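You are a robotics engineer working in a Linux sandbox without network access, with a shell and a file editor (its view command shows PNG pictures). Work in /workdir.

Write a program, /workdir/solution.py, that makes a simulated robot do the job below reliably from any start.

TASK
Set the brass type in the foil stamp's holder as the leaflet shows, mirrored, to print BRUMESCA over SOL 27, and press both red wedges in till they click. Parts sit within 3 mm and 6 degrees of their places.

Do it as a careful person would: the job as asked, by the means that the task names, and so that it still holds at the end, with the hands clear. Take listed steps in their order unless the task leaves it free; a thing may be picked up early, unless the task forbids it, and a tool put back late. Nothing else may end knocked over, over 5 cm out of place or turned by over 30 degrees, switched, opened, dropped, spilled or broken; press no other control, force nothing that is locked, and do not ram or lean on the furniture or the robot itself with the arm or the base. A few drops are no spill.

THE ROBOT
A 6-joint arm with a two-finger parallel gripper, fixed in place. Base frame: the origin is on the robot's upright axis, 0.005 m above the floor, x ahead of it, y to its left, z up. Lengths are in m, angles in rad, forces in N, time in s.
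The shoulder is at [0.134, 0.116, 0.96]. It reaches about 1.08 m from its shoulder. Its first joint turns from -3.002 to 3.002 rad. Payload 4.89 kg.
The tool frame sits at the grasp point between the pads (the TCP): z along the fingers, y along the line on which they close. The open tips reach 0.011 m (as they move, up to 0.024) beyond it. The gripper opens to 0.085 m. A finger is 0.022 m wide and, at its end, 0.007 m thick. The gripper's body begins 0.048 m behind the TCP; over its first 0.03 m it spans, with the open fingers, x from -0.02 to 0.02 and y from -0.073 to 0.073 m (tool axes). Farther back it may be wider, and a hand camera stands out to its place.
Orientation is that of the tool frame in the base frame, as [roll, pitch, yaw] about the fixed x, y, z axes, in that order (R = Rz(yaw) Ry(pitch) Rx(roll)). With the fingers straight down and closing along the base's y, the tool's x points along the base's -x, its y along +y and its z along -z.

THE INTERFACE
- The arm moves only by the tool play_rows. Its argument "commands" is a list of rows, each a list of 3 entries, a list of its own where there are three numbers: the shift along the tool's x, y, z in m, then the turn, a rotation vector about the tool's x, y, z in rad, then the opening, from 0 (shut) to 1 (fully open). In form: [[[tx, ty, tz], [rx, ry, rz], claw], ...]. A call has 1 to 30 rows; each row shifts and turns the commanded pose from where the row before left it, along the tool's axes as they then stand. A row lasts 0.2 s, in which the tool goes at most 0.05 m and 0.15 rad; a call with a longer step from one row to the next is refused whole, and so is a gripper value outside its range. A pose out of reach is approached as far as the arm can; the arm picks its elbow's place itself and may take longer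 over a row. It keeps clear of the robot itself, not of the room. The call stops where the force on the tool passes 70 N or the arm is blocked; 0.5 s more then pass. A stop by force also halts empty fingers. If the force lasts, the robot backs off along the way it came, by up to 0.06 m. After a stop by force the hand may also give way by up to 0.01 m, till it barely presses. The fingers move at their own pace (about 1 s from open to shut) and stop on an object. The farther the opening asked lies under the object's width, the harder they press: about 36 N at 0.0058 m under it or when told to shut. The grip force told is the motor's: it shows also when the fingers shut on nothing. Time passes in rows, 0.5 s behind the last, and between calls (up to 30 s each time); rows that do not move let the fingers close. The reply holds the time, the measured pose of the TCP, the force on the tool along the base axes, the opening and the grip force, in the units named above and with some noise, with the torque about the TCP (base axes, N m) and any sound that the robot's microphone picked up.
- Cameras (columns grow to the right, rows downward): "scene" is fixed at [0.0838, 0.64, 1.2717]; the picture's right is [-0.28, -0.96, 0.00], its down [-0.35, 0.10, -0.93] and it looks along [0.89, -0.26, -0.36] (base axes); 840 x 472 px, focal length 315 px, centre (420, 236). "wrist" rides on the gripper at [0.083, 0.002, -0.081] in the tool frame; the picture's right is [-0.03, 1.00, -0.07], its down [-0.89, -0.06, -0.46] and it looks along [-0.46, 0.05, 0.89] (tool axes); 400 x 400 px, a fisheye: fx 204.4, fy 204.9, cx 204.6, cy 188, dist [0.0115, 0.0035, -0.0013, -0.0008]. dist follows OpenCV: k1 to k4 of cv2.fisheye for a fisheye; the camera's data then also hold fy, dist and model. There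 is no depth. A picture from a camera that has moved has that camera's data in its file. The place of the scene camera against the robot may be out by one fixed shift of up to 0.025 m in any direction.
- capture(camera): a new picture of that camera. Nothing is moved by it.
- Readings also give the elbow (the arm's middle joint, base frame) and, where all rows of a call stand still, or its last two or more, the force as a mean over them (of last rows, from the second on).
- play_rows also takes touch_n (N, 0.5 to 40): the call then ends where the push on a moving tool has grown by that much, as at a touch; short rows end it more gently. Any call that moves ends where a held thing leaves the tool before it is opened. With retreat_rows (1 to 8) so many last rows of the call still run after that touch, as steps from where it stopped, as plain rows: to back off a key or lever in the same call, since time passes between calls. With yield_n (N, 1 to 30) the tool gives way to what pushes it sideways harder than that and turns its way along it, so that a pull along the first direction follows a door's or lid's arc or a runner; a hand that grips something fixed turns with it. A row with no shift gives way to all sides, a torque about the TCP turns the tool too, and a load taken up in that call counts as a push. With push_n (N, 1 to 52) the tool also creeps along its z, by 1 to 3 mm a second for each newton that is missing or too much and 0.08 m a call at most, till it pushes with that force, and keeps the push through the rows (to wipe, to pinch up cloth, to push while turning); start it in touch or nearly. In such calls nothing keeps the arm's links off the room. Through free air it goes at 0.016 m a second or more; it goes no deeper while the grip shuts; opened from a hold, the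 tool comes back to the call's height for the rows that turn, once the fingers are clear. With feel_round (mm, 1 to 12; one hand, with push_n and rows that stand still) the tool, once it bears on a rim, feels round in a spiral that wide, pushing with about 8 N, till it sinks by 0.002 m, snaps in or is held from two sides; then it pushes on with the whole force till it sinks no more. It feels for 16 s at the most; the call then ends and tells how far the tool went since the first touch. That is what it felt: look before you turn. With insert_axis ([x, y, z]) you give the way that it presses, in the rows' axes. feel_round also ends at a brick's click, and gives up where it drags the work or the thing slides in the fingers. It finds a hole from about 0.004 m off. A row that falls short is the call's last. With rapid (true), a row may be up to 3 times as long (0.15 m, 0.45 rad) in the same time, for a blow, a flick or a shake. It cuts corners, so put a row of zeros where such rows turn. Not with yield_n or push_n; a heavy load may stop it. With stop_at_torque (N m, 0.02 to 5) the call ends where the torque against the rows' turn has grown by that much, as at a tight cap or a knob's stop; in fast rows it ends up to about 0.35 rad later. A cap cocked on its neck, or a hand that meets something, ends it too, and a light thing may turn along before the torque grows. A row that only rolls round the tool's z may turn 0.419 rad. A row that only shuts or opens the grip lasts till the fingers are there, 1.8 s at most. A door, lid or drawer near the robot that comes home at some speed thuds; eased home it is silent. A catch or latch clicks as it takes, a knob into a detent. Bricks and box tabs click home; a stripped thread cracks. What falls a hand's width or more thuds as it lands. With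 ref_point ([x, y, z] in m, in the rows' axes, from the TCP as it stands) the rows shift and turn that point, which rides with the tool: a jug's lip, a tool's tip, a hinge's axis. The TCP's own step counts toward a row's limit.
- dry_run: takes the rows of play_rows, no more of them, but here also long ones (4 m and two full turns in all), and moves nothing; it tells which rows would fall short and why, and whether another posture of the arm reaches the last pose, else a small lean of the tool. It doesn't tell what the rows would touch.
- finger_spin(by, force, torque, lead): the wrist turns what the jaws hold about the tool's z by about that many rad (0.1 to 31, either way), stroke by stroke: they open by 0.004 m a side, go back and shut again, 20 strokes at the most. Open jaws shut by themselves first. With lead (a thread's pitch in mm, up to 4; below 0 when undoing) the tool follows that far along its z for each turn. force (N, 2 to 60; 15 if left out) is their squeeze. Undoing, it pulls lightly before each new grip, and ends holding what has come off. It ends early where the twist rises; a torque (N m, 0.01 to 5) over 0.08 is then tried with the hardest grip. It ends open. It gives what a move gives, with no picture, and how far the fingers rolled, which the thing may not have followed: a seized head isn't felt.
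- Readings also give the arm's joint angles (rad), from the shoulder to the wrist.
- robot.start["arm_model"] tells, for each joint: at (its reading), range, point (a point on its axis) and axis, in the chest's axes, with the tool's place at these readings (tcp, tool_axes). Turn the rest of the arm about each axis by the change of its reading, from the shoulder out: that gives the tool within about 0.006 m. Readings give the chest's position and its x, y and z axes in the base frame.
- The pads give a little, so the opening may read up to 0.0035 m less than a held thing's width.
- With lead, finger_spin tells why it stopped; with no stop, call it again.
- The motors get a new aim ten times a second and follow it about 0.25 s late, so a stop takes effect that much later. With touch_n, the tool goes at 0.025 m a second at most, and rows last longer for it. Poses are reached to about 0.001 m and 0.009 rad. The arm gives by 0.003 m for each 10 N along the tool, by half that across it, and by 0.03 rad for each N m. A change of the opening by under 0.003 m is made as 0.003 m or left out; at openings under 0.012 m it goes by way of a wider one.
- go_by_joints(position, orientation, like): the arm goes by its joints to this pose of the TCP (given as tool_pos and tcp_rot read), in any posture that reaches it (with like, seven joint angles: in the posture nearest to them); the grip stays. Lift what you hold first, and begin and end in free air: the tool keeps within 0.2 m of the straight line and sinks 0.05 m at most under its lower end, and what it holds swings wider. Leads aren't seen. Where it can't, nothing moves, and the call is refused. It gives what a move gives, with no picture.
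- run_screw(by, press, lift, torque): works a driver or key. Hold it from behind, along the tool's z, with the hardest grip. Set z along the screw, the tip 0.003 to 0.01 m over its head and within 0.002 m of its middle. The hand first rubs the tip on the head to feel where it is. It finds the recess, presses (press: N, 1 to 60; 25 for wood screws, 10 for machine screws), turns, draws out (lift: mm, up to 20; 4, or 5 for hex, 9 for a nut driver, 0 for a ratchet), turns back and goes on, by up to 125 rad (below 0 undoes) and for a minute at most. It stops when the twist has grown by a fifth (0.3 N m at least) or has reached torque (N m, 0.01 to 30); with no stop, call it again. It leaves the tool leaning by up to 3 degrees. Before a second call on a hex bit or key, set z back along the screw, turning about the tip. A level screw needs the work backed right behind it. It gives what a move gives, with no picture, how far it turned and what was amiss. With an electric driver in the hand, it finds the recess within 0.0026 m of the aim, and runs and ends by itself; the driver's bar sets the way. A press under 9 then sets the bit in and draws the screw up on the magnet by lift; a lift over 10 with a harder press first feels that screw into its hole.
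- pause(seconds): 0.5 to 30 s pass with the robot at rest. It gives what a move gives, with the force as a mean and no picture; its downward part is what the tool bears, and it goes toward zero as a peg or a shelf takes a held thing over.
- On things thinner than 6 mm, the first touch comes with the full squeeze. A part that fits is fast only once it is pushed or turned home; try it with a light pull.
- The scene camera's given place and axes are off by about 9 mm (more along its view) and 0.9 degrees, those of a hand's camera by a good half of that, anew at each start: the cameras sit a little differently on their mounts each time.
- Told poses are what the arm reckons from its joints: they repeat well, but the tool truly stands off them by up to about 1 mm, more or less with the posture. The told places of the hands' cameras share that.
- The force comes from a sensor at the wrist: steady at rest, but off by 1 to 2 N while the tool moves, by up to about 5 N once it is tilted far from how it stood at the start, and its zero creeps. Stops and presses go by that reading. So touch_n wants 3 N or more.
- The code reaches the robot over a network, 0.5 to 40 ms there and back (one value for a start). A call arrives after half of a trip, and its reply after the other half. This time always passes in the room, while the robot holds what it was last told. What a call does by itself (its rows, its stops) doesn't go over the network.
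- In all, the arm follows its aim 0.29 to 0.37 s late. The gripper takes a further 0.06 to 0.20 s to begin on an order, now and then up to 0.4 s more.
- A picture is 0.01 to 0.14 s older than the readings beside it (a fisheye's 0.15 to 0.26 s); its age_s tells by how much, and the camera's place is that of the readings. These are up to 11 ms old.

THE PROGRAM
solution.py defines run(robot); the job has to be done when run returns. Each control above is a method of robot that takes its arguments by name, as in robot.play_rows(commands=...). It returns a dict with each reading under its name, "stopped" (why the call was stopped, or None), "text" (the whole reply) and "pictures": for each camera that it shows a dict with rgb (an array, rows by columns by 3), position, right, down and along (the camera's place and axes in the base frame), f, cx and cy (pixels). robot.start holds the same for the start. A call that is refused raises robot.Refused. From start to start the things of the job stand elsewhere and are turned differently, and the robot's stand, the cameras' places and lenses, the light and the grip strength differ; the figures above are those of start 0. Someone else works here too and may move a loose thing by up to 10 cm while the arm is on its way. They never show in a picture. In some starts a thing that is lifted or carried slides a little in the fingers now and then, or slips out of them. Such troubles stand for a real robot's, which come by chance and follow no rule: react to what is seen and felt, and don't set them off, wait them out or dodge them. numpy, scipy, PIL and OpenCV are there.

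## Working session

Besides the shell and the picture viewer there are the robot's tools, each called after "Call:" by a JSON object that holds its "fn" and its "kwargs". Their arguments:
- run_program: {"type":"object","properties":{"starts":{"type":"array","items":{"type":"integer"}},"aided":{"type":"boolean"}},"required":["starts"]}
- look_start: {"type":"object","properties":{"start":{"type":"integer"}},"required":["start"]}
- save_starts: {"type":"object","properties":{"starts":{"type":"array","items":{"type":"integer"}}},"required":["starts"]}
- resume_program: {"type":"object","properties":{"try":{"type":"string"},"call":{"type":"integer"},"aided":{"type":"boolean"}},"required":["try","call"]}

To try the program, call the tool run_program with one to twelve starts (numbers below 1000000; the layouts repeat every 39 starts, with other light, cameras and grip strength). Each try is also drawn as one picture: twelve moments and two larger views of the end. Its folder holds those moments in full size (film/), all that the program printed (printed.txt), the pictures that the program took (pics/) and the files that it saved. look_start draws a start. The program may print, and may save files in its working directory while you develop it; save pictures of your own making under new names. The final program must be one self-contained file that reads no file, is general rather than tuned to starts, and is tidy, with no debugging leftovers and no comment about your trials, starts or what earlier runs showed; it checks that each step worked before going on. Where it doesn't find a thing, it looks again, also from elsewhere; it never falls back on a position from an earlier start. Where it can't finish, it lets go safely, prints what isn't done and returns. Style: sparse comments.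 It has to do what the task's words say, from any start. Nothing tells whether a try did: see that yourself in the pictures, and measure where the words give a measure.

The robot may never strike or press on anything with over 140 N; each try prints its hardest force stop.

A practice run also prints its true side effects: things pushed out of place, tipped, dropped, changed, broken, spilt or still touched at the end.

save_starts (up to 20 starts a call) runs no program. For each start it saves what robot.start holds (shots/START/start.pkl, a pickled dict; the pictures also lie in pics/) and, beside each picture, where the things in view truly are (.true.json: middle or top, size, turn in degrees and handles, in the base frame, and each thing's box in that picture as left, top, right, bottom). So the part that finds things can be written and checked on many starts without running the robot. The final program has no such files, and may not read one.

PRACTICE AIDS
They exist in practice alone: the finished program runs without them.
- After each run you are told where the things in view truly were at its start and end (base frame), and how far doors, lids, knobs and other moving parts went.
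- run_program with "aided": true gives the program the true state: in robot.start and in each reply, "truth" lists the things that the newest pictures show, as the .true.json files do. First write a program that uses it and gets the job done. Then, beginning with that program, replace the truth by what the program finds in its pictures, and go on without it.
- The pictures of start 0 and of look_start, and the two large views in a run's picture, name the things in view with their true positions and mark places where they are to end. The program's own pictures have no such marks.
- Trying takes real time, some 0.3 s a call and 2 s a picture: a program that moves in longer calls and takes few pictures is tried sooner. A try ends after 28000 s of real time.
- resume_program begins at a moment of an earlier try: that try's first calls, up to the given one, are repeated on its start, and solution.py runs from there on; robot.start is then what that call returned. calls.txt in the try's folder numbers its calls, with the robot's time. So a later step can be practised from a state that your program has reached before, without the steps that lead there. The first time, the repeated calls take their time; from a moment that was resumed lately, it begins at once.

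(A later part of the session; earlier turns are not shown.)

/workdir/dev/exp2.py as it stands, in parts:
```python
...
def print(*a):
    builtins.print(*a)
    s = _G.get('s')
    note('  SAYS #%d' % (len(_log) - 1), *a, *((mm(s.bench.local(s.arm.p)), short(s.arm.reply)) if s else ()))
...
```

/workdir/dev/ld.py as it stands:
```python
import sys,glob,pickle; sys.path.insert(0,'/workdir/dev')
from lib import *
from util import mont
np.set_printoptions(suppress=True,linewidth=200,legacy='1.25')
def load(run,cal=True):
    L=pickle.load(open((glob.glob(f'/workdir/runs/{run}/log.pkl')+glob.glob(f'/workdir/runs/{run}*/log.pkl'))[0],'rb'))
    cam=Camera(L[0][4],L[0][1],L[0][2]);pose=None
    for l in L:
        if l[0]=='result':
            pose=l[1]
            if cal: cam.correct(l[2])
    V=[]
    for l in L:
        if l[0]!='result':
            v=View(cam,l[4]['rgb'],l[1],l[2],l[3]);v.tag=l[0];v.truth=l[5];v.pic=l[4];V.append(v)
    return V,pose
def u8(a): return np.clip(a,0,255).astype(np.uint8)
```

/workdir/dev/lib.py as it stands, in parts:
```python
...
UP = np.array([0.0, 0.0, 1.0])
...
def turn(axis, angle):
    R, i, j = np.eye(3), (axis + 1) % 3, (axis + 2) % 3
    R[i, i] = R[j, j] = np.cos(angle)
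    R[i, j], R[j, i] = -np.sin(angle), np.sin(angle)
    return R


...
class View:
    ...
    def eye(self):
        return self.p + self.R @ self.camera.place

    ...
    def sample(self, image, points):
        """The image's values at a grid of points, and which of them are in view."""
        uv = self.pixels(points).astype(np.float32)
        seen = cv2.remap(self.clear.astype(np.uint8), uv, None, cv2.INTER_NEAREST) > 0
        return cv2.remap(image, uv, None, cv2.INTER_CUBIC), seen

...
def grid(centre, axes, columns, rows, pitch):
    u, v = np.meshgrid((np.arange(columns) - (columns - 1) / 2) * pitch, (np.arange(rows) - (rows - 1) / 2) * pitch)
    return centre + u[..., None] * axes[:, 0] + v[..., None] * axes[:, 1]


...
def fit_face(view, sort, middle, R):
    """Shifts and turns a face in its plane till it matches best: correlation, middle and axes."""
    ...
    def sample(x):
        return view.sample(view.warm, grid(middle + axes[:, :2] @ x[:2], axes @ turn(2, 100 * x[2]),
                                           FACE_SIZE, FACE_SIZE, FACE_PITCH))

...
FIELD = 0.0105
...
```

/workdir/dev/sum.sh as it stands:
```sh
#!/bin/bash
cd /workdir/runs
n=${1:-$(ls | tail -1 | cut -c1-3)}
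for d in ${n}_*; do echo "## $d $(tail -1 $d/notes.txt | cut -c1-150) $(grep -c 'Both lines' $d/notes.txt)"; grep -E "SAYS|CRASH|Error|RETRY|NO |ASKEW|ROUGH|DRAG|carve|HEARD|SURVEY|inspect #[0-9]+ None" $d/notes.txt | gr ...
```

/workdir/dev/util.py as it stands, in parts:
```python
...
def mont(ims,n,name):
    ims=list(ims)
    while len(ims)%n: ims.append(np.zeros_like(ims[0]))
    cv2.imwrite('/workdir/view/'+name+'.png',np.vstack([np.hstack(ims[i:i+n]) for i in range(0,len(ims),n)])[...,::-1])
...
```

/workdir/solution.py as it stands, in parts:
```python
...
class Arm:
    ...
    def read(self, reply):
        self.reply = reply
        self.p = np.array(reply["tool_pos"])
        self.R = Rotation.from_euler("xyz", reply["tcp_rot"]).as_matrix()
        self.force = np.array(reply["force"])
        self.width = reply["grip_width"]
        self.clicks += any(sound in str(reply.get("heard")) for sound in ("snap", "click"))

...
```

Call:
{"fn": "run_program", "kwargs": {"starts": [40,79,83,84,87], "aided": true}}

```text
start 40: the program ran to its end; ended at 695 s after 384 calls; force stops 0; side effects: none; picture: runs/033_start40/film.png
truly, at the start (base frame, m): letter b slug middle [0.572, 0.546, 0.759], turned 159.0 degrees; letter r slug middle [0.757, 0.446, 0.759], turned 47.0 degrees; letter u slug middle [0.497, 0.494, 0.759], turned 54.0 degrees; letter m slug middle [0.619, 0.497, 0.759], turned 54.0 degrees; letter e slug middle [0.169, 0.627, 0.759], turned 21.0 degrees; letter s slug middle [0.289, 0.674, 0.759], turned 65.0 degrees; letter c slug middle [0.413, 0.449, 0.759], turned 123.0 degrees; letter a slug middle [0.379, 0.484, 0.759], turned 119.0 degrees; letter s slug middle [0.076, 0.56, 0.759], turned 43.0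 degrees; letter o slug middle [0.45, 0.686, 0.759], turned 156.0 degrees; letter l slug middle [0.284, 0.523, 0.759], turned -12.0 degrees; blank slug middle [0.148, 0.803, 0.756], turned -136.0 degrees; figure two slug middle [0.789, 0.569, 0.759], turned -134.0 degrees; figure seven slug middle [0.242, 0.683, 0.759], turned -43.0 degrees; locking wedge middle [0.62, 0.601, 0.755], turned 160.0 degrees; locking wedge middle [0.523, 0.68, 0.755], turned -11.0 degrees
truly, at the end (base frame, m): letter b slug middle [0.517, 0.623, 0.771], turned -2.0 degrees; letter r slug middle [0.501, 0.624, 0.771], turned -2.0 degrees; letter u slug middle [0.485, 0.625, 0.771], turned -2.0 degrees; letter m slug middle [0.468, 0.625, 0.771], turned -2.0 degrees; letter e slug middle [0.452, 0.626, 0.771], turned -2.0 degrees; letter s slug middle [0.436, 0.626, 0.771], turned 178.0 degrees; letter c slug middle [0.419, 0.627, 0.771], turned -2.0 degrees; letter a slug middle [0.403, 0.628, 0.771], turned -2.0 degrees; letter s slug middle [0.499, 0.57, 0.771], turned 178.0 degrees; letter o slug middle [0.483, 0.571, 0.771], turned -2.0 degrees; letter l slug middle [0.467, 0.572, 0.771], turned -2.0 degrees; blank slug middle [0.451, 0.572, 0.768], turned -2.0 degrees; figure two slug middle [0.433, 0.572, 0.771], turned -2.0 degrees; figure seven slug middle [0.417, 0.573, 0.771], turned -2.0 degrees; locking wedge middle [0.401, 0.574, 0.77], turned -2.0 degrees; locking wedge middle [0.387, 0.629, 0.77], turned -2.0 degrees
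Both lines are set and locked.

start 79: the program ran to its end; ended at 741 s after 391 calls; force stops 0; side effects: none; picture: runs/033_start79/film.png
truly, at the start (base frame, m): letter b slug middle [0.572, 0.546, 0.753], turned 159.0 degrees; letter r slug middle [0.757, 0.446, 0.753], turned 47.0 degrees; letter u slug middle [0.497, 0.494, 0.753], turned 54.0 degrees; letter m slug middle [0.619, 0.497, 0.753], turned 54.0 degrees; letter e slug middle [0.17, 0.627, 0.753], turned 21.0 degrees; letter s slug middle [0.289, 0.674, 0.753], turned 65.0 degrees; letter c slug middle [0.413, 0.449, 0.753], turned 123.0 degrees; letter a slug middle [0.379, 0.484, 0.753], turned 119.0 degrees; letter s slug middle [0.076, 0.56, 0.753], turned 43.0 degrees; letter o slug middle [0.45, 0.686, 0.753], turned 156.0 degrees; letter l slug middle [0.284, 0.523, 0.753], turned -12.0 degrees; figure two slug middle [0.789, 0.569, 0.753], turned -134.0 degrees; figure seven slug middle [0.242, 0.683, 0.753], turned -43.0 degrees; locking wedge middle [0.62, 0.601, 0.749], turned 160.0 degrees; locking wedge middle [0.523, 0.68, 0.749], turned -11.0 degrees
truly, at the end (base frame, m): letter b slug middle [0.517, 0.624, 0.765], turned -2.0 degrees; letter r slug middle [0.501, 0.624, 0.765], turned -2.0 degrees; letter u slug middle [0.485, 0.624, 0.765], turned -2.0 degrees; letter m slug middle [0.468, 0.625, 0.765], turned -2.0 degrees; letter e slug middle [0.452, 0.625, 0.765], turned -2.0 degrees; letter s slug middle [0.499, 0.57, 0.765], turned 178.0 degrees; letter c slug middle [0.419, 0.627, 0.765], turned -2.0 degrees; letter a slug middle [0.403, 0.627, 0.765], turned -2.0 degrees; letter s slug middle [0.435, 0.626, 0.765], turned 178.0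 degrees; letter o slug middle [0.483, 0.571, 0.765], turned -2.0 degrees; letter l slug middle [0.467, 0.572, 0.765], turned -2.0 degrees; blank slug middle [0.451, 0.572, 0.762], turned -2.0 degrees; figure two slug middle [0.434, 0.573, 0.765], turned -2.0 degrees; figure seven slug middle [0.418, 0.573, 0.765], turned -2.0 degrees; locking wedge middle [0.401, 0.574, 0.764], turned -2.0 degrees; locking wedge middle [0.387, 0.628, 0.764], turned -2.0 degrees
Both lines are set and locked.

start 83: the program ran to its end; ended at 749 s after 394 calls; force stops 0; side effects: none; picture: runs/033_start83/film.png
truly, at the start (base frame, m): letter b slug middle [0.271, 0.432, 0.745], turned 145.0 degrees; letter r slug middle [0.51, 0.47, 0.745], turned -81.0 degrees; letter u slug middle [0.447, 0.388, 0.745], turned 29.0 degrees; letter m slug middle [0.66, 0.475, 0.745], turned 86.0 degrees; letter e slug middle [0.596, 0.512, 0.745], turned 83.0 degrees; letter s slug middle [0.264, 0.607, 0.745], turned 4.0 degrees; letter c slug middle [0.572, 0.465, 0.745], turned 82.0 degrees; letter s slug middle [0.194, 0.621, 0.745], turned 168.0 degrees; letter o slug middle [0.463, 0.435, 0.745], turned -163.0 degrees; letter l slug middle [0.155, 0.702, 0.745], turned -71.0 degrees; blank slug middle [0.172, 0.509, 0.742], turned 146.0 degrees; figure two slug middle [0.38, 0.393, 0.745], turned 174.0 degrees; figure seven slug middle [0.728, 0.411, 0.745], turned -85.0 degrees; locking wedge middle [0.718, 0.492, 0.741], turned 76.0 degrees; locking wedge middle [0.452, 0.478, 0.741], turned 122.0 degrees; letter p slug middle [0.124, 0.546, 0.745], turned 106.0 degrees
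truly, at the end (base frame, m): letter b slug middle [0.527, 0.586, 0.757], turned -10.0 degrees; letter r slug middle [0.511, 0.589, 0.757], turned -10.0 degrees; letter u slug middle [0.495, 0.592, 0.757], turned -9.0 degrees; letter m slug middle [0.479, 0.595, 0.757], turned -10.0 degrees; letter e slug middle [0.463, 0.598, 0.757], turned -10.0 degrees; letter s slug middle [0.502, 0.535, 0.757], turned 170.0 degrees; letter c slug middle [0.431, 0.603, 0.757], turned -10.0 degrees; letter a slug middle [0.415, 0.606, 0.757], turned -10.0 degrees; letter s slug middle [0.447, 0.6, 0.757], turned -10.0 degrees; letter o slug middle [0.486, 0.539, 0.757], turned -10.0 degrees; letter l slug middle [0.47, 0.541, 0.757], turned -9.0 degrees; blank slug middle [0.454, 0.544, 0.754], turned 171.0 degrees; figure two slug middle [0.438, 0.547, 0.757], turned -9.0 degrees; figure seven slug middle [0.421, 0.55, 0.757], turned -9.0 degrees; locking wedge middle [0.405, 0.552, 0.756], turned -9.0 degrees; locking wedge middle [0.399, 0.608, 0.756], turned -10.0 degrees
Both lines are set and locked.

start 84: the program ran to its end; ended at 970 s after 536 calls; force stops 0; side effects: none; picture: runs/033_start84/film.png
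truly, at the start (base frame, m): letter b slug middle [0.731, 0.007, 0.744], turned -9.0 degrees; letter r slug middle [0.619, -0.276, 0.744], turned 97.0 degrees; letter m slug middle [0.672, -0.363, 0.744], turned 14.0 degrees; letter e slug middle [0.611, -0.325, 0.744], turned -164.0 degrees; letter s slug middle [0.573, -0.342, 0.744], turned 49.0 degrees; letter c slug middle [0.699, -0.304, 0.744], turned -179.0 degrees; letter a slug middle [0.559, -0.513, 0.744], turned -130.0 degrees; letter s slug middle [0.672, -0.589, 0.744], turned -100.0 degrees; letter o slug middle [0.57, -0.429, 0.744], turned -114.0 degrees; letter l slug middle [0.868, -0.635, 0.744], turned -127.0 degrees; blank slug middle [0.643, -0.443, 0.741], turned 13.0 degrees; figure two slug middle [0.851, -0.109, 0.744], turned -73.0 degrees; figure seven slug middle [0.643, -0.082, 0.744], turned 8.0 degrees; locking wedge middle [0.603, -0.092, 0.74], turned 149.0 degrees; locking wedge middle [0.805, -0.581, 0.74], turned 82.0 degrees
truly, at the end (base frame, m): letter b slug middle [0.777, -0.426, 0.756], turned -96.0 degrees; letter r slug middle [0.779, -0.411, 0.756], turned -96.0 degrees; letter u slug middle [0.78, -0.395, 0.756], turned -96.0 degrees; letter m slug middle [0.782, -0.378, 0.756], turned -96.0 degrees; letter e slug middle [0.784, -0.362, 0.756], turned -96.0 degrees; letter s slug middle [0.785, -0.346, 0.756], turned -96.0 degrees; letter c slug middle [0.788, -0.33, 0.756], turned -96.0 degrees; letter a slug middle [0.789, -0.314, 0.756], turned -98.0 degrees; letter s slug middle [0.726, -0.405, 0.756], turned 84.0 degrees; letter o slug middle [0.727, -0.389, 0.756], turned -96.0 degrees; letter l slug middle [0.729, -0.373, 0.756], turned -96.0 degrees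; blank slug middle [0.73, -0.357, 0.753], turned 84.0 degrees; figure two slug middle [0.732, -0.34, 0.756], turned -96.0 degrees; figure seven slug middle [0.734, -0.324, 0.756], turned -96.0 degrees; locking wedge middle [0.736, -0.308, 0.754], turned -96.0 degrees; locking wedge middle [0.791, -0.297, 0.754], turned -96.0 degrees
O: it has slipped out of the fingers
O: it did not lift
L: it does not go into the channel
Both lines are set and locked.

start 87: the program ran to its end; ended at 747 s after 400 calls; force stops 0; side effects: none; picture: runs/033_start87/film.png
truly, at the start (base frame, m): letter b slug middle [0.58, 0.474, 0.747], turned 4.0 degrees; letter r slug middle [0.111, 0.575, 0.747], turned 24.0 degrees; letter u slug middle [0.479, 0.485, 0.747], turned 114.0 degrees; letter m slug middle [0.17, 0.732, 0.747], turned -8.0 degrees; letter e slug middle [0.614, 0.441, 0.747], turned 166.0 degrees; letter s slug middle [0.518, 0.386, 0.747], turned 91.0 degrees; letter c slug middle [0.273, 0.614, 0.747], turned 69.0 degrees; letter a slug middle [0.514, 0.444, 0.747], turned 104.0 degrees; letter s slug middle [0.796, 0.417, 0.747], turned 127.0 degrees; letter o slug middle [0.491, 0.662, 0.747], turned 83.0 degrees; letter l slug middle [0.443, 0.448, 0.747], turned -19.0 degrees; blank slug middle [0.368, 0.522, 0.744], turned -15.0 degrees; figure two slug middle [0.69, 0.404, 0.747], turned 105.0 degrees; figure seven slug middle [0.656, 0.436, 0.747], turned -97.0 degrees; locking wedge middle [0.359, 0.444, 0.743], turned 46.0 degrees; letter p slug middle [0.26, 0.528, 0.747], turned 74.0 degrees
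truly, at the end (base frame, m): letter b slug middle [0.567, 0.581, 0.759], turned -7.0 degrees; letter r slug middle [0.552, 0.584, 0.759], turned -7.0 degrees; letter u slug middle [0.536, 0.586, 0.759], turned -7.0 degrees; letter m slug middle [0.519, 0.587, 0.759], turned -7.0 degrees; letter e slug middle [0.503, 0.589, 0.759], turned -6.0 degrees; letter s slug middle [0.487, 0.591, 0.759], turned 173.0 degrees; letter c slug middle [0.47, 0.593, 0.759], turned -6.0 degrees; letter a slug middle [0.454, 0.595, 0.759], turned -6.0 degrees; letter s slug middle [0.545, 0.53, 0.759], turned -7.0 degrees; letter o slug middle [0.529, 0.532, 0.759], turned 173.0 degrees; letter l slug middle [0.513, 0.533, 0.759], turned -6.0 degrees; blank slug middle [0.496, 0.535, 0.756], turned -6.0 degrees; figure two slug middle [0.48, 0.537, 0.759], turned -6.0 degrees; figure seven slug middle [0.464, 0.54, 0.759], turned -6.0 degrees; locking wedge middle [0.438, 0.597, 0.757], turned 174.0 degrees; locking wedge middle [0.448, 0.541, 0.757], turned -6.0 degrees
Both lines are set and locked.
```

```bash
cd /workdir && dev/sum.sh 033 20 190; ./py dev/fin.py 033; cat dev/fin.py; grep -n -A40 "wedge" runs/033_start87/notes.txt | sed -n '1,30p' | cut -c1-170; cat dev/p5_solid.py | head -40; grep -n REVERSIBLE dev/p4_type.py dev/p5_solid.py
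```

```text
## 033_start40 END 694.8 104 28 1
## 033_start79 END 741.4 107 29 1
## 033_start83 END 748.9 109 31 1
  take [0.55 0.78 0.76 0.02 0.58 1.6 ] ROUGH skew 0.78 w 16.0 25.3 room 2.6 grip 35.8
  SURVEY #81 (0.04, 0.19) 6
## 033_start84 END 969.5 148 41 1
  take [-0.84  0.8   0.76 -0.86 -0.34  2.65] ROUGH skew 0.0 w 20.0 20.0 room 2.7 grip 31.3
  SAYS #77 O: it has slipped out of the fingers [ 35.5 -48.8  84.1] 531.5 f[-0.3, -0.2, -0.1] w0.0132 stopped in row 23: the held thing left the tool; the commanded pose is
  SAYS #92 O: it did not lift [  21.  -115.9   85.1] 597.7 f[-0.8, 0.2, -1.8] w0.0084 stopped in row 4: the held thing left the tool; the commanded pose is 
  inspect #107 None  [264.8 139.   12. ] None [] 7
  inspect #108 None  [217.2 101.9  12. ] None [] 7
  insert #114 seat [[-2.8, 0.4, 3.6], [-2.6, 0.5, 3.5], [-3.0, -0.3, 3.5], [-4.2, -0.2, 3.5], [-4.4, 0.6, 3.2], [-4.7, -0.3, 3.5]] RETRY
  SAYS #114 L: it does not go into the channel [  6.3 -27.3  50.3] 746.4 f[0.9, 0.0, 0.5] w0.02 stopped in row 10: the force on the tool changed by as much as was ask
## 033_start87 END 747.2 109 31 1
  DRAG [ 0.54  0.79  0.77 -0.6   0.56  2.23] [  6.9 -59.6   0. ] [257.6 148.3   8.2]
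033_start40 worst 2.1 mm 0.1 deg all in
033_start79 worst 1.5 mm 0.1 deg all in
033_start83 worst 1.5 mm 0.5 deg all in
033_start84 worst 1.4 mm 2.1 deg all in
033_start87 worst 2.3 mm 0.6 deg all in
from ld import *
import os
NAMES={'two':'2','seven':'7','four':'4'}
def sort_of(t): return WEDGE if 'wedge' in t['name'] else BLANK if 'blank' in t['name'] else NAMES.get(t['name'].split()[1],t['name'].split()[1].upper())
for d in sorted(glob.glob(f'/workdir/runs/{sys.argv[1]}_*')):
    L=pickle.load(open(d+'/log.pkl','rb'));pose=L[-1][1];T=L[-2][5] or [];worst=[0,0];miss=[]
    for s,pl in SLOTS:
        c=[(norm(into_frame(pose,np.array(t['centre']))-pl),t) for t in T if sort_of(t)==s]
        e,t=min(c,key=lambda x:x[0],default=(1,None))
        if e>0.003: miss.append(s);continue
        a=abs(wrap(np.radians(t['yaw'])-pose[3]));a=np.degrees(min(a,np.pi-a) if s in REVERSIBLE else a)
        worst=[max(worst[0],e),max(worst[1],a,t['tilt'])]
    print(os.path.basename(d),'worst %.1f mm %.1f deg'%(worst[0]*1000,worst[1]),'MISSING %s'%miss if miss else 'all in')
35:== 8 wedge 310.0
36:  inspect #51 wedge  [-125.9 -134.4    8.2] [-1.   0.   0.1] [('locking wedge', [-0.8, -1.2, 0.2], 84)] 10
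37-  take [ 0.7   0.28  0.76 -0.58  0.05  0.07]  skew 0.0 w 20.0 20.0 room 4.3 grip 22.0
38:== 8 wedge 342.6
39:  inspect #56 wedge  [-107.9 -121.    10.5] [0. 0. 1.] [('locking wedge', [-0.4, -0.9, 0.5], 0)] 10
40-  take [ 0.72  0.44  0.77 -0.    0.    0.09]  skew 0.0 w 20.0 20.0 room 13.4 grip 22.3
41-  insert #58 seat [[-0.2, -0.1, 1.1]] 
42-  HEARD snap {'push_n': 15} 389.0
43-  PRESS 1 9
44-== 9 S 391.3
45-  inspect #61 S  [ 311.6 -110.3   12. ] [0. 0. 1.] [('letter s slug', [-0.4, -0.4, 0.0], 0)] 9
46-  take [ 0.35  0.74  0.77 -0.    0.   -1.28]  skew 0.0 w 20.0 20.0 room 13.4 grip 22.2
47-  insert #63 seat [[-3.4, -0.1, 0.2]] 
48-== 10 O 426.3
49-  inspect #65 O  [-19.9  97.1  12. ] [0. 0. 1.] [('letter o slug', [-1.0, -1.4, 0.0], 0)] 8
50-  take [ 0.83  0.68  0.77 -0.    0.    0.62]  skew 0.0 w 20.0 20.0 room 13.4 grip 22.5
51-  insert #67 seat [[-3.9, 0.1, -0.0]] 
52-== 11 L 455.7
53-  inspect #69 L  [ -42.4 -120.5   12. ] [0. 0. 1.] [('letter l slug', [-0.3, -0.9, 0.0], 0)] 7
54-  take [ 0.64  0.47  0.77 -0.    0.   -0.97]  skew 0.0 w 20.0 20.0 room 13.4 grip 22.4
55-  insert #71 seat [[-4.0, -0.1, -0.2]] 
56-== 12 blank 485.7
57-  inspect #75 blank  [-126.   -55.8    9. ] [0. 0. 1.] [('blank slug', [-0.9, -1.1, 0.0], 0)] 6
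58-  take [ 0.82  0.49  0.77 -0.    0.   -1.11]  skew 0.0 w 20.0 20.0 room 12.4 grip 22.5
59-  insert #77 seat [[-4.1, -0.1, 1.0]] 
60-== 13 2 517.6
61-  inspect #79 2  [ 207.4 -135.4   12. ] [0. 0. 1.] [('figure two slug', [-0.9, -0.4, 0.0], 0)] 5
62-  take [ 0.38  0.63  0.77 -0.    0.    1.44]  skew 0.0 w 20.0 20.0 room 13.4 grip 22.7
63-  insert #81 seat [[-4.8, 0.1, 0.2]] 
64-== 14 7 549.3
# A part's frame: at its middle, x along the line of type, y towards the letter's top, z out of the face or head.
BLANK, WEDGE, SLUG = "blank", "wedge", "slug"
REVERSIBLE = ("S", "O", BLANK, WEDGE)
FIELD = 0.0105


def colour_of(sort):
    return "red" if sort == WEDGE else "brass"


@lru_cache(maxsize=None)
def corners(sort):
    profile = {WEDGE: [(0.008, 0.0105), (0.008, -0.002), (0.004, -0.0105)],
               BLANK: [(0.008, 0.009), (0.008, -0.009)]}.get(sort, [(0.008, FIELD), (0.008, -0.012)])
    return np.array([(side * x, y, z) for x, z in profile for side in (-1, 1) for y in (-0.01, 0.01)])


def rest_height(sort, R):
    depths = -corners(sort) @ R[2]
    return (depths if sort == WEDGE else abs(depths)).max()


def attitudes(sort):
    if sort == WEDGE:
        return [turn(1, np.pi / 2 - 0.1), np.eye(3), turn(0, np.pi / 2), turn(0, np.pi)]
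    return [turn(0, np.pi * (sort == SLUG)), turn(1, np.pi / 2), turn(0, np.pi / 2)]


def outline(view, sort, p, R):
    uv = view.pixels(p + corners(sort) @ R.T)
    middle = uv.mean(axis=0)
    a = uv[cv2.convexHull(uv.astype(np.float32), returnPoints=False).ravel()] - middle
    normals = (np.roll(a, -1, axis=0) - a)[:, ::-1] * [1, -1]
    angles = np.linspace(0, 2 * np.pi, 48, endpoint=False)
    spokes = np.column_stack([np.cos(angles), np.sin(angles)])
    return middle + spokes / (spokes @ normals.T / (np.sum(normals * a, axis=1) + 1e-12)).max(axis=1)[:, None]


def outline_errors(view, sort, p, R):
    """How far inside its colour's patch each point of a part's outline lies, in pixels, and which can be judged."""
dev/p5_solid.py:3:REVERSIBLE = ("S", "O", BLANK, WEDGE)
```

```bash
cd /workdir && grep -n -B6 -A8 "does not go" runs/033_start84/notes.txt | cut -c1-170; cd dev; ../py - <<'E'
from lay import *
acc={}
for run in sorted(glob.glob('/workdir/runs/033_*'))+sorted(glob.glob('/workdir/runs/030_*')):
    V,pose=load(run.split('/')[-1])
    for v in V:
        for t in v.truth or []:
            if t['name'] in('letter s slug','letter o slug') and t['tilt']<3:
                c=np.array(t['centre'])
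                if norm((v.eye-c)[:2])<0.03 and v.eye[2]-c[2]<0.16:
                    R=turn(2,np.radians(t['yaw']))
                    sc,mid,R2=fit_face(v,t['name'].split()[1].upper(),c+FIELD*UP,R)
                    if sc>0.8:
                        P=grid(mid,R2,100,120,0.00022)
                        acc.setdefault(t['name'],[]).append(v.sample(v.rgb,P)[0])
ims=[]
for k,a in acc.items():
    m=np.mean(a,0);print(k,len(a))
    ims+=[cv2.resize(u8(x),None,fx=3,fy=3) for x in (m,m[::-1,::-1],128+3*(m-m[::-1,::-1]))]
mont(ims,6,'a')
E
```

```text
82-  take [-0.79  0.76  0.76 -0.3   0.04  0.12]  skew 0.0 w 16.0 16.0 room 5.4 grip 20.6
83-== 11 L 708.3
84-  inspect #112 L  [163.1 -44.5  12. ] [0. 0. 1.] [('letter l slug', [0.2, -0.5, 0.2], 0)] 7
85-  take [-0.84  0.71  0.77 -0.    0.   -1.39]  skew 0.0 w 20.0 20.0 room 13.4 grip 19.0
86-    track #114 [-2.5  0.4  0. ]
87-  insert #114 seat [[-2.8, 0.4, 3.6], [-2.6, 0.5, 3.5], [-3.0, -0.3, 3.5], [-4.2, -0.2, 3.5], [-4.4, 0.6, 3.2], [-4.7, -0.3, 3.5]] RETRY
88:  SAYS #114 L: it does not go into the channel [  6.3 -27.3  50.3] 746.4 f[0.9, 0.0, 0.5] w0.02 stopped in row 10: the force on the tool changed by as much as was ask
89-== 11 L 759.5
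90-  inspect #117 L  [  12.1 -104.9   12. ] [0. 0. 1.] [('letter l slug', [-0.5, 0.0, 0.2], 0)] 7
91-  take [-0.73  0.58  0.77 -0.    0.   -0.94]  skew 0.0 w 20.0 20.0 room 13.4 grip 18.6
92-  insert #119 seat [[-4.5, 0.6, -0.0]] 
93-== 12 blank 785.5
94-  inspect #123 blank  [  96.1 -106.1    9. ] [0. 0. 1.] [('blank slug', [-0.3, 0.5, 0.2], 0)] 6
95-  take [-0.83  0.62  0.77 -0.    0.    1.12]  skew 0.0 w 20.0 20.0 room 12.4 grip 19.3
96-  insert #125 seat [[-4.3, -0.3, 0.1]] 
letter s slug 126
letter o slug 61
```

View /workdir/view/a.png

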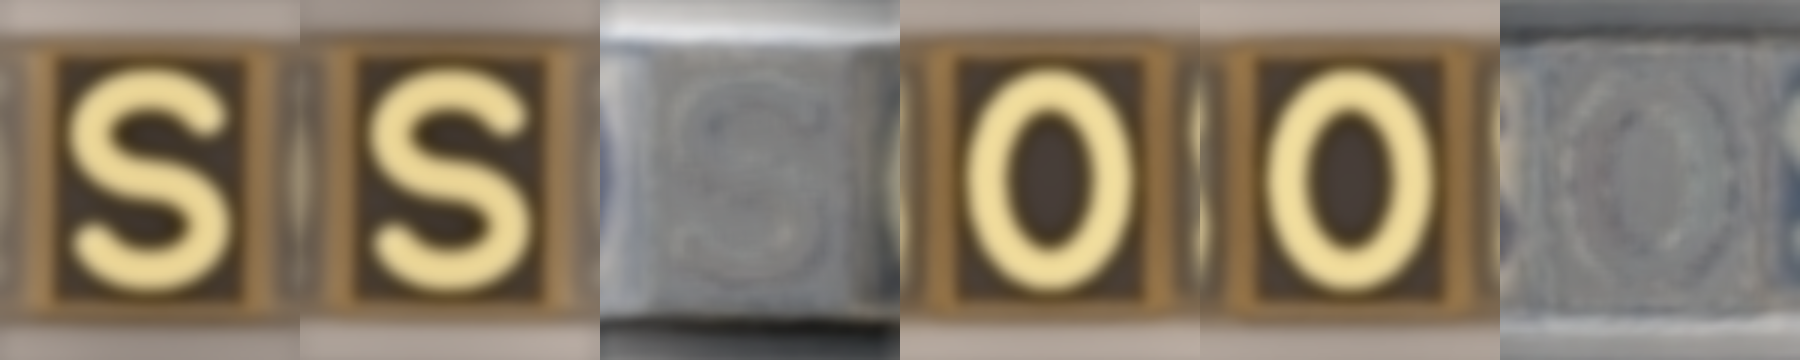

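```bash
cd /workdir && cat dev/build.sh; dev/build.sh; wc solution.py; python3 - <<'E'
import ast,re,collections
s=open('solution.py').read();t=ast.parse(s)
names=collections.Counter(re.findall(r'\w+',s))
for n in ast.walk(t):
    if isinstance(n,(ast.FunctionDef,ast.ClassDef)) and names[n.name]<2: print('unused',n.name)
    if isinstance(n,ast.alias) and names[n.asname or n.name]<2: print('unused import',n.name)
    if isinstance(n,ast.Name) and isinstance(n.ctx,ast.Store) and names[n.id]<2: print('unused var',n.id)
    if isinstance(n,ast.Attribute) and isinstance(n.ctx,ast.Store) and names[n.attr]<2: print('unused attr',n.attr)
    if isinstance(n,ast.FunctionDef):
        src=ast.get_source_segment(s,n); w=collections.Counter(re.findall(r'\w+',src))
        for a in n.args.args:
            if w[a.arg]<2 and a.arg!='self': print('unused arg',n.name,a.arg)
        for m in ast.walk(n):
            if isinstance(m,ast.Name) and isinstance(m.ctx,ast.Store) and w[m.id]<2 and m.id!='_': print('unused local',n.name,m.id)
print(max(len(l) for l in s.splitlines()))
E
grep -n "open(\|truth\|pickle\|#" solution.py | cut -c1-170; cat dev/p2_cam.py dev/p3_holder.py dev/p4_type.py
```

```text
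#!/bin/bash
cd /workdir
python3 - "$@" <<'P'
import sys,glob
parts=sorted(glob.glob('dev/p[0-9]*.py'))
txt=[open(p).read().rstrip('\n') for p in parts]
lib=txt[0]+'\n\n'+'\n\n\n'.join(txt[1:])+'\n'
open('dev/lib.py','w').write(lib)
open('solution.py','w').write(lib+''.join('\n\n'+open(p).read() for p in sys.argv[1:]))
P
python3 -m py_compile solution.py
 1664 10281 80958 solution.py
unused run
132
330:# The holder's frame: on the bench under its middle, x away from the wedges, y towards the long channel.
337:# The leaflet's frame: on the bench in the middle of its front edge. The drawings' corners are in mm on its face.
502:# Strokes in mm as they print; the faces carry them mirrored. P and 4 are the spare sorts.
607:# A part's frame: at its middle, x along the line of type, y towards the letter's top, z out of the face or head.
763:# In the holder's frame: the heated last, its leads, all that stands behind and left of the bench; then the bench's top.
977:        # Of several parts in a row, the one at the line's open end comes first.
1118:                # A part left lying is easiest to stand up with its head towards the robot.
1349:                    # The blank and a slug on its face look alike until they are laid over.
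1385:        # Glare can hide a part from this one pose, so a second attempt goes by the closer look alone.
1498:                # Locked type cannot move, so something lies on it.
1595:                # A wedge that has fallen onto a red mark would pass for the mark.
class Camera:
    """The hand camera's lens and its place in the tool frame."""

    def __init__(self, picture, p, R):
        self.f = np.array([picture["f"], picture["fy"]])
        self.centre = np.array([picture["cx"], picture["cy"]])
        self.dist = np.array(picture["dist"])
        axes = np.column_stack([picture["right"], picture["down"], picture["along"]])
        self.told = R.T @ (picture["position"] - p), spin(rotvec(R.T @ axes))
        self.correct(np.zeros(6))
        rows, columns = picture["rgb"].shape[:2]
        xy = (np.dstack(np.meshgrid(np.arange(columns), np.arange(rows))) - self.centre) / self.f
        radius = norm(xy, axis=2) + 1e-9
        angle = radius
        for _ in range(8):
            angle = radius / self.stretch(np.minimum(angle, 1.3))
        self.rays = np.dstack([xy * (np.sin(angle) / radius)[..., None], np.cos(angle)])
        lit = cv2.medianBlur(picture["rgb"].max(axis=2), 5) > 30
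        self.field = angle < np.percentile(angle[lit], 99.5) - 0.02

    def correct(self, error):
        self.error = error
        self.place, self.axes = self.told[0] + error[:3], spin(error[3:]) @ self.told[1]

    def stretch(self, angle):
        return 1 + angle ** 2 * np.polyval(self.dist[::-1], angle ** 2)

    def pixels(self, tool_points):
        q = (tool_points - self.place) @ self.axes
        radius = np.hypot(q[..., 0], q[..., 1]) + 1e-12
        angle = np.minimum(np.arctan2(radius, q[..., 2]), 1.6)
        return self.centre + self.f * q[..., :2] * (angle * self.stretch(angle) / radius)[..., None]

    def clear_of_hand(self, opening, margin):
        d = self.rays @ self.axes.T
        clear = self.field.copy()
        tip = tip_reach(opening)
        for x in np.linspace(-0.0115, 0.0115, 7):
            q = self.place + d * ((x - self.place[0]) / np.minimum(d[..., 0], -1e-6))[..., None]
            y, back = abs(q[..., 1]) - opening / 2, tip + margin - q[..., 2]
            clear &= ~((back > 0) & (y > -margin) & (y < 0.008 + 0.15 * back + margin))
        return clear & ~((back > 0.034) & (y > -margin - 0.6 * (back - 0.034))) & (q[..., 2] > margin - 0.046)


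class View:
    def __init__(self, camera, rgb, p, R, opening):
        self.camera, self.p, self.R, self.opening = camera, p, R, opening
        self.rgb = rgb.astype(np.float32)
        self.grey = self.rgb.mean(axis=2)
        self.warm = self.rgb[..., :2].mean(axis=2)
        self.clear = camera.clear_of_hand(opening, 0.0012 if camera.error.any() else 0.007)
        self.free = self.clear

    @property
    def eye(self):
        return self.p + self.R @ self.camera.place

    @property
    @lru_cache(maxsize=1)
    def tones(self):
        """The picture at twice its size, as red, green and blue against the bench's own."""
        usable = self.clear & (blur(self.rgb, 1.5).max(axis=2) < 243)
        bench = np.median(self.rgb[usable & (self.grey >= np.percentile(self.grey[usable], 70))], axis=0)
        rgb = cv2.resize(blur(self.rgb, 0.6), None, fx=2, fy=2)
        tones = (rgb + 12) / (bench + 12)
        return np.moveaxis(np.where(rgb > 248, tones.max(axis=2, keepdims=True), tones), 2, 0)

    @cached_property
    def plain(self):
        r, g, b = self.tones
        return (r < 1.13 * g) & (g < 1.13 * b)

    @cached_property
    def masks(self):
        def grown(core, chroma):
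            pale = chroma > np.maximum(0.11, 0.5 * cv2.dilate(chroma, np.ones((7, 7))))
            pale = cv2.morphologyEx((core | pale).astype(np.uint8), cv2.MORPH_CLOSE, np.ones((5, 5)))
            labels = cv2.connectedComponents(pale)[1]
            return binary_fill_holes(np.isin(labels, np.unique(labels[core])) & (pale > 0)).astype(np.uint8)

        r, g, b = self.tones
        reddish = np.log(r / g) > 1.5 * np.log(g / b)
        return {"brass": grown((g > 1.27 * b) & (r > 1.4 * b) & ~reddish, (np.minimum(r, g) - b) * ~reddish),
                "red": grown((r > 1.43 * g) & reddish, (r - np.maximum(g, b)) * reddish)}

    @cached_property
    def depths(self):
        """How many pixels each place lies inside a patch of each colour; negative outside."""
        def inside(mask):
            return np.maximum(cv2.distanceTransform(mask, cv2.DIST_L2, 5) - 0.5, 0).clip(max=200) / 2
        return {colour: cv2.resize(inside(mask) - inside(1 - mask), None, fx=0.5, fy=0.5, interpolation=cv2.INTER_AREA)
                for colour, mask in self.masks.items()}

    @cached_property
    def solids(self):
        """Like depths, with notches, glare and the type's dark faces counted in."""
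        r, g, b = (cv2.resize(tone, None, fx=0.5, fy=0.5, interpolation=cv2.INTER_AREA) for tone in self.tones)
        letter = cv2.distanceTransform(np.uint8((np.minimum(r, g) - b < 0.1) | (g < 0.6)), cv2.DIST_L2, 5)
        face = (letter == 0) | ((letter < 12) & (g < 0.5) & (r > 0.94 * b))
        _, labels, stats, _ = cv2.connectedComponentsWithStats(np.uint8(self.grey > 225))
        glare = (self.grey > 238) & (stats[labels, 4] < 1200)
        solids = {}
        for colour, depth in self.depths.items():
            mask = (depth > 0) | (glare & (depth > -20)) | (face & (colour == "brass"))
            grown = cv2.distanceTransform(np.uint8(~mask), cv2.DIST_L2, 5) < 6.5
            solids[colour] = cv2.distanceTransform(np.uint8(grown), cv2.DIST_L2, 5) - 6.5
        return solids

    def pixels(self, points):
        return self.camera.pixels((points - self.p) @ self.R)

    def sample(self, image, points):
        """The image's values at a grid of points, and which of them are in view."""
        uv = self.pixels(points).astype(np.float32)
        seen = cv2.remap(self.clear.astype(np.uint8), uv, None, cv2.INTER_NEAREST) > 0
        return cv2.remap(image, uv, None, cv2.INTER_CUBIC), seen

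    def on_level(self, column, row, height):
        d = self.camera.rays[row, column] @ (self.R @ self.camera.axes).T
        return self.eye + d * ((height - self.eye[2]) / np.minimum(d[..., 2], -1e-3))[..., None]


def grid(centre, axes, columns, rows, pitch):
    u, v = np.meshgrid((np.arange(columns) - (columns - 1) / 2) * pitch, (np.arange(rows) - (rows - 1) / 2) * pitch)
    return centre + u[..., None] * axes[:, 0] + v[..., None] * axes[:, 1]


def blur(image, sigma):
    return cv2.GaussianBlur(image.astype(np.float32), (0, 0), sigma)


def solve(residual, x, scale, prior=None, rounds=3, step=1e-5):
    """Gauss-Newton with Cauchy weights; prior is (mean, weight) for each unknown."""
    x = np.array(x, float)
    mean, weight = prior or (x, np.full(len(x), 1e-2))
    hold = np.diag(np.square(weight))
    for _ in range(rounds):
        r = residual(x)
        J = np.column_stack([(residual(x + e) - residual(x - e)) / (2 * step) for e in np.eye(len(x)) * step])
        dx = np.zeros(len(x))
        for _ in range(6):
            Jw = J.T / (1 + ((r + J @ dx) / scale) ** 2)
            dx = -np.linalg.solve(Jw @ J + hold, Jw @ r + hold @ (x - mean))
        x = x + dx
    return x


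def find_edges(view, image, points, along, towards, reach, contrast):
    """For each model point, the nearby pixel where the image rises most in the given direction."""
    uv = view.pixels(points)
    t = view.pixels(points + along * 1e-4) - uv
    n = np.column_stack([t[:, 1], -t[:, 0]]) / (norm(t, axis=1)[:, None] + 1e-12)
    n *= np.sign(np.sum(n * (view.pixels(points + towards * 1e-4) - uv), axis=1))[:, None]
    steps = np.arange(-reach - 0.75, reach + 0.76, 0.25)
    line = (uv[:, None] + n[:, None] * steps[:, None]).astype(np.float32)
    profile = map_coordinates(image, [line[..., 1], line[..., 0]], order=3)
    rise = profile[:, 4:] - profile[:, :-4]
    i, k = np.arange(len(uv)), rise[:, 1:-1].argmax(axis=1) + 1
    a, b, c = rise[i, k - 1], rise[i, k], rise[i, k + 1]
    offset = steps[k + 2] + 0.25 * np.clip(0.5 * (a - c) / np.minimum(a - 2 * b + c, -1e-9), -1, 1)
    seen = cv2.remap(view.clear.astype(np.uint8), line, None, cv2.INTER_NEAREST).all(axis=1)
    return uv + n * offset[:, None], n, seen & (b > contrast) & (b >= a) & (b >= c), seen
# The holder's frame: on the bench under its middle, x away from the wedges, y towards the long channel.
PLATE = (0.0998, 0.0498, 0.012)
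EAR = (0.1216, 0.011, 0.0043)
RAIL_TOP, RAIL_INNER, RAIL_OUTER, END_RAIL = 0.021, 0.0115, 0.0155, 0.0054
CHANNELS = ((0.027, 0.0733), (-0.027, 0.057))
MARK, MARK_HALF = 0.0085, 0.006

# The leaflet's frame: on the bench in the middle of its front edge. The drawings' corners are in mm on its face.
LEAFLET_SIZE, LEAFLET_LEAN = (0.42, 0.195, 0.265), 0.47
DRAWINGS = (((33, 16), (168, 16), (168, 85), (33, 85)), ((-168, 39), (-48, 15), (-36, 72), (-152, 93)))


def from_frame(pose, points):
    return pose[:3] + np.asarray(points) @ turn(2, pose[3]).T


def into_frame(pose, points):
    return (points - pose[:3]) @ turn(2, pose[3])


def holder_edges(eye):
    """Points on the edges seen from eye: place, direction, the lighter side, and kind (plate, rail, red mark)."""
    edges = []

    def add(axis, lighter, at, low, high, z, kind):
        n = max(3, int((high - low) / 0.004))
        e = np.zeros((n, 10))
        e[:, axis], e[:, 1 - axis], e[:, 2] = at, np.linspace(low, high, n), z
        e[:, 4 - axis], e[:, 6 + axis], e[:, 9] = 1, lighter, kind
        edges.append(e)

    for s in (-1, 1):
        def outside(axis, at, z):
            return s * (eye[axis] - at) / (eye[2] - z)

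        if outside(0, s * PLATE[0], PLATE[2]) < 0.03:
            add(0, s, s * PLATE[0], -0.045, -0.02, PLATE[2], 0)
            add(0, s, s * PLATE[0], 0.02, 0.045, PLATE[2], 0)
        if -0.6 < outside(1, s * PLATE[1], PLATE[2]) < 0.03:
            add(1, s, s * PLATE[1], -0.094, 0.094, PLATE[2], 0)
        if outside(0, s * EAR[0], EAR[2]) < 0.03:
            add(0, s, s * EAR[0], -0.008, 0.008, EAR[2], 0)
        for y, half in CHANNELS:
            if s * y < 0 or -0.6 < outside(1, y + s * RAIL_OUTER, RAIL_TOP) < 0.3:
                add(1, -s, y + s * RAIL_OUTER, -half, half, RAIL_TOP, 1)
            if outside(1, y + s * RAIL_INNER, RAIL_TOP) < 0.8:
                add(1, s, y + s * RAIL_INNER, 0.003 - half, half - 0.003, RAIL_TOP, 1)
            add(0, -s, s * (half + END_RAIL), y - 0.012, y + 0.012, RAIL_TOP, 1)
            if outside(0, s * half, RAIL_TOP) < 0.8:
                add(0, s, s * half, y - 0.008, y + 0.008, RAIL_TOP, 1)
            mark = MARK - half
            if abs(eye[1] - y) < 0.7 * eye[2] and (s > 0 or eye[0] > mark):
                add(0, -s, mark + s * MARK_HALF, y - 0.004, y + 0.004, PLATE[2], 2)
    return np.vstack(edges)


def band(image, pitch):
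    return blur(image, 1.0) - blur(image, 0.012 / pitch)


def holder_pattern(yaw, pitch, eye):
    n = int(0.132 / pitch) * 2 + 1
    rim = grid(RAIL_TOP * UP, turn(2, -yaw), 3 * n, 3 * n, pitch / 3)
    eye = turn(2, -yaw) @ eye

    def box(y, a, b, z):
        q = eye + (rim - eye) * (eye[2] - z) / (eye[2] - RAIL_TOP)
        return (abs(q[..., 0]) < a) & (abs(q[..., 1] - y) < b)

    def shrink(image):
        return cv2.resize(image.astype(np.float32), (n, n), interpolation=cv2.INTER_AREA)

    shade = np.where(box(0, *PLATE) | box(0, *PLATE[:2], 0) | box(0, *EAR), 0.4, 1.0)
    for y, half in CHANNELS:
        shade[box(y, half + END_RAIL, RAIL_OUTER, RAIL_TOP) & ~box(y, half, RAIL_INNER, RAIL_TOP)] = 1.05
    area = shrink(box(0, 0.118, 0.064, 0.008))
    pattern = band(shrink(shade), pitch) * area
    return pattern / norm(pattern), area


def match_holder(view, centre, size, yaws, pitch):
    """The best match of the holder's look within a square of the bench: score and pose."""
    n = int(size / pitch)
    points = grid(centre + RAIL_TOP * UP, np.eye(3), n, n, pitch)
    image, seen = view.sample(view.grey, points)
    weight = seen.astype(np.float32)
    fill = blur(image * weight, 5) / (blur(weight, 5) + 1e-4)
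    image = band(np.where(seen, image, fill), pitch) * weight
    best = (-1.0, None)
    for yaw in yaws:
        pattern, area = holder_pattern(yaw, pitch, view.eye - centre)
        score = cv2.filter2D(image, -1, pattern) / np.sqrt(cv2.filter2D(image * image + 9, -1, area))
        _, top, _, (u, v) = cv2.minMaxLoc(score)
        if top > best[0]:
            best = top, np.array([*points[v, u, :2], centre[2], yaw])
    return best


def trace_holder(view, pose, reach):
    R = turn(2, pose[3])
    edges = holder_edges((view.eye - pose[:3]) @ R)
    parts, in_view = [], 0
    for image, e in ((view.grey, edges[edges[:, 9] < 2]), (view.rgb[..., 0] - view.rgb[..., 1], edges[edges[:, 9] == 2])):
        if len(e):
            uv, n, found, seen = find_edges(view, blur(image, 0.7), from_frame(pose, e[:, :3]),
                                            e[:, 3:6] @ R.T, e[:, 6:9] @ R.T, reach, 5)
            parts.append(np.column_stack([e[:, :3], uv, n, e[:, 9]])[found])
            in_view += seen.sum()
    return np.vstack(parts), in_view


def edge_errors(view, pose, trace):
    return np.sum((view.pixels(from_frame(pose, trace[:, :3])) - trace[:, 3:5]) * trace[:, 5:7], axis=1)


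def fit_holder(view, pose, reaches=(4, 3, 2), firm=(1, 1, 30, 1)):
    """The holder's pose from one view, and the share of its edges that agree."""
    prior = (pose, np.array(firm, float))
    for reach in reaches:
        trace, in_view = trace_holder(view, pose, reach)
        pose = solve(lambda x: edge_errors(view, x, trace), pose, reach / 4, prior)
    return pose, np.sum(abs(edge_errors(view, pose, trace)) < 0.8) / max(in_view, 60)


def calibrate(views, poses, height):
    """Fits the camera's mounting error and the holder's pose to several views of the holder."""
    camera = views[0].camera
    x = np.concatenate([camera.error, poses[0], [0, 0]])
    x[8] = height
    mean = np.concatenate([np.zeros(6), x[6:]])
    weight = np.array([200] * 3 + [100] * 3 + [1, 1, 3e4, 1, 1, 1], float)

    def residual(x):
        camera.correct(x[:6])
        spread = np.array([x[10], x[11], 0])
        return np.concatenate([edge_errors(v, x[6:10], t) + spread[t[:, 7].astype(int)] for v, t in zip(views, traces)])

    for reach, scale in ((2, 10), (3, 1), (2, 0.4)):
        traces = [trace_holder(v, pose, reach)[0] for v, pose in zip(views, poses)]
        x = solve(residual, x, scale, (mean, weight))
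        misfit = np.median(abs(residual(x)))
        poses = [x[6:10]] * len(views)
    return x[6:10], misfit


def find_leaflet(views, holder):
    """The pose of the leaflet's stand, from the outlines of the two dark drawings on it."""
    quads = np.array(DRAWINGS) / 1000
    sides = np.roll(quads, -1, axis=1) - quads
    outward = sides[..., ::-1] * [1, -1] / norm(sides, axis=2, keepdims=True)
    face = turn(0, np.pi / 2 - LEAFLET_LEAN)[:, :2]
    pose = np.append(from_frame(holder, [0, 0.14, 0]), holder[3])
    for step, counts in ((0.01, (16, 8, 5)), (0.004, (3, 3, 3)), (0.0015, (3, 3, 3))):
        rims = np.array([[quads + t * sides + s * (0.6 * step + 0.001) * outward for t in (0.1, 0.25, 0.75, 0.9)]
                         for s in (1, -1)]).reshape(-1, 2) @ face.T
        poses = [np.append(from_frame(pose, [i * step, j * step, 0]), pose[3] + 6 * k * step)
                 for i, j, k in product(*(range(-n, n + 1) for n in counts))]
        points = np.array([from_frame(option, rims) for option in poses])
        total = count = 0
        for view in views:
            (light, dark), seen = (np.split(a, 2, axis=1) for a in view.sample(np.log(blur(view.grey, 0.7) + 10), points))
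            total += np.sum(np.clip(light - dark, -0.5, 0.5) * np.all(seen, axis=0), axis=1)
            count += np.all(seen, axis=0).sum(axis=1)
        contrast = total / (count + 20)
        pose = poses[contrast.argmax()]
    return pose, contrast.max()
def arc(x, y, rx, ry, start, end):
    return [(x + rx * np.cos(a), y + ry * np.sin(a)) for a in np.radians(np.linspace(start, end, 25))]


# Strokes in mm as they print; the faces carry them mirrored. P and 4 are the spare sorts.
STROKES = {
    "A": [[(-4.5, -6.7), (0, 6.7), (4.5, -6.7)], [(-3.2, -3), (3.2, -3)]],
    "B": [[(-4.5, -6.7), (-4.5, 6.7)] + arc(0.4, 3.3, 3.3, 3.4, 90, -90) + [(-4.5, -0.1)]
          + arc(0.9, -3.4, 3.5, 3.3, 90, -90) + [(-4.5, -6.7)]],
    "C": [arc(0.3, 0, 4.8, 6.7, 41, 319)],
    "E": [[(4.4, 6.7), (-4.5, 6.7), (-4.5, -6.7), (4.4, -6.7)], [(-4.5, 0), (2.6, 0)]],
    "L": [[(-4.5, 6.7), (-4.5, -6.7), (4.5, -6.7)]],
    "M": [[(-4.9, -6.7), (-4.9, 6.7), (0, -2.1), (4.9, 6.7), (4.9, -6.7)]],
    "O": [arc(0, 0, 4.6, 6.7, 0, 360)],
    "P": [[(-4.5, -6.7), (-4.5, 6.7)] + arc(0.7, 3.1, 3.7, 3.6, 90, -90) + [(-4.5, -0.5)]],
    "R": [[(-4.5, -6.7), (-4.5, 6.7)] + arc(0.8, 3.35, 3.5, 3.35, 90, -90) + [(-4.5, 0)], [(0.4, 0), (4.5, -6.7)]],
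    "S": [arc(0, 3.35, 4.3, 3.35, 20, 270) + arc(0, -3.35, 4.3, 3.35, 90, -160)],
    "U": [[(-4.5, 6.7)] + arc(0, -2.3, 4.5, 4.4, 180, 360) + [(4.5, 6.7)]],
    "2": [arc(0, 2.8, 4.3, 3.9, 165, -40) + [(-4.5, -6.7), (4.5, -6.7)]],
    "4": [[(2.8, -6.7), (2.8, 6.7), (-4.5, -3.2), (5.0, -3.2)]],
    "7": [[(-4.5, 6.7), (4.5, 6.7), (-1.4, -6.7)]],
}
FACE_PITCH, FACE_SIZE = 0.0006, 43
RELIEF, STROKE_WIDTH = 1.7, 2.35


def unit(values):
    values = values - values.mean()
    return values / (norm(values) + 1e-6)


def face_area(yaw):
    q = grid(np.zeros(3), turn(2, -yaw), FACE_SIZE, FACE_SIZE, FACE_PITCH)
    return (abs(q[..., 0]) < 0.008) & (abs(q[..., 1]) < 0.01)


def face_pattern(sort, yaw, slope, softness):
    """A face with its raised letter, seen from the grid's x side at a slope and blurred by softness mm."""
    n, scale = 4 * FACE_SIZE, 0.004 / FACE_PITCH
    image = np.full((n, n), 150, np.uint8)

    def drawn(points, height=0.0):
        xy = (np.array(points) * [-1, 1]) @ turn(2, yaw)[:2, :2].T - [height * slope, 0]
        return np.int32(np.round((xy * scale + (n - 1) / 2) * 16))

    cv2.fillPoly(image, [drawn([(-7.3, -9.2), (7.3, -9.2), (7.3, 9.2), (-7.3, 9.2)])], 0, shift=4)
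    for height, shade in ((0, 190), (RELIEF, 255)):
        cv2.polylines(image, [drawn(s, height) for s in STROKES[sort]], False, shade, round(STROKE_WIDTH * scale), shift=4)
    image = cv2.resize(image.astype(np.float32), (FACE_SIZE, FACE_SIZE), interpolation=cv2.INTER_AREA)
    sigma = softness * scale / 4
    return cv2.GaussianBlur(image, (0, 0), sigma * np.hypot(1, slope), sigmaY=sigma)


@lru_cache(maxsize=None)
def face_bank(slope, softness):
    yaws = np.radians(np.arange(0, 360, 10))
    areas = np.array([face_area(yaw).ravel() for yaw in yaws])
    patterns = np.zeros((len(STROKES),) + areas.shape, np.float32)
    for (i, sort), (j, yaw) in product(enumerate(STROKES), enumerate(yaws)):
        patterns[i, j, areas[j]] = unit(face_pattern(sort, yaw, slope, softness).ravel()[areas[j]])
    return yaws, areas.astype(np.float32), patterns


def sight_on(view, point, normal):
    """Axes on a face with x towards the camera, the slope of the line of sight, and the blur there in mm."""
    d = view.eye - point
    y = np.cross(normal, d) + 1e-9
    axes = np.column_stack([np.cross(y, normal), y, normal * norm(y)]) / norm(y)
    return axes, min(norm(y) / max(d @ normal, 1e-3), 2.0), 3.6 * norm(d)


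def fit_face(view, sort, middle, R):
    """Shifts and turns a face in its plane till it matches best: correlation, middle and axes."""
    axes, slope, softness = sight_on(view, middle, R[:, 2])
    yaw = heading(R[:, 0] @ axes)

    def sample(x):
        return view.sample(view.warm, grid(middle + axes[:, :2] @ x[:2], axes @ turn(2, 100 * x[2]),
                                           FACE_SIZE, FACE_SIZE, FACE_PITCH))

    area = face_area(yaw)
    seen = sample(np.zeros(3))[1] & area
    if seen.sum() < 0.6 * area.sum():
        return 0.0, middle, R
    pattern = unit(face_pattern(sort, yaw, slope, softness)[seen])
    x = solve(lambda x: unit(sample(x)[0][seen]) - pattern, np.zeros(3), 1.0, rounds=4, step=1e-4)
    return float(unit(sample(x)[0][seen]) @ pattern), middle + axes[:, :2] @ x[:2], axes @ turn(2, yaw + 100 * x[2])


def read_face(view, near, normal=UP, shifts=8):
    """The likeliest readings of a face around a point, best first: correlation, middle, axes and sort."""
    axes, slope, softness = sight_on(view, near, normal)
    n, half = FACE_SIZE + 2 * shifts, FACE_SIZE // 2
    points = grid(near, axes, n, n, FACE_PITCH)
    image = view.sample(view.warm, points)[0]
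    windows = np.lib.stride_tricks.sliding_window_view(image - image.mean(), (FACE_SIZE, FACE_SIZE))
    windows = windows.reshape(-1, FACE_SIZE ** 2).T
    yaws, areas, patterns = face_bank(min(round(slope / 0.4), 3) * 0.4, 0.5 if softness < 0.7 else 0.9)
    count = areas.sum(axis=1)[:, None]
    spread = np.sqrt(np.maximum(areas @ windows ** 2 - (areas @ windows) ** 2 / count, 0) + 16 * count)
    scores = (patterns.reshape(-1, FACE_SIZE ** 2) @ windows).reshape(len(STROKES), len(yaws), -1) / spread
    peaks = scores.max(axis=2)
    peaks[(peaks < np.roll(peaks, 1, axis=1)) | (peaks < np.roll(peaks, -1, axis=1))] = 0
    middles, sorts = points[half:-half, half:-half].reshape(-1, 3), list(STROKES)
    readings = [(*fit_face(view, sorts[i], middles[scores[i, j].argmax()], axes @ turn(2, yaws[j])), sorts[i])
                for i, j in zip(*np.unravel_index(np.argsort(-peaks, axis=None)[:4], peaks.shape))]
    return sorted(readings, key=lambda r: -r[0])
```

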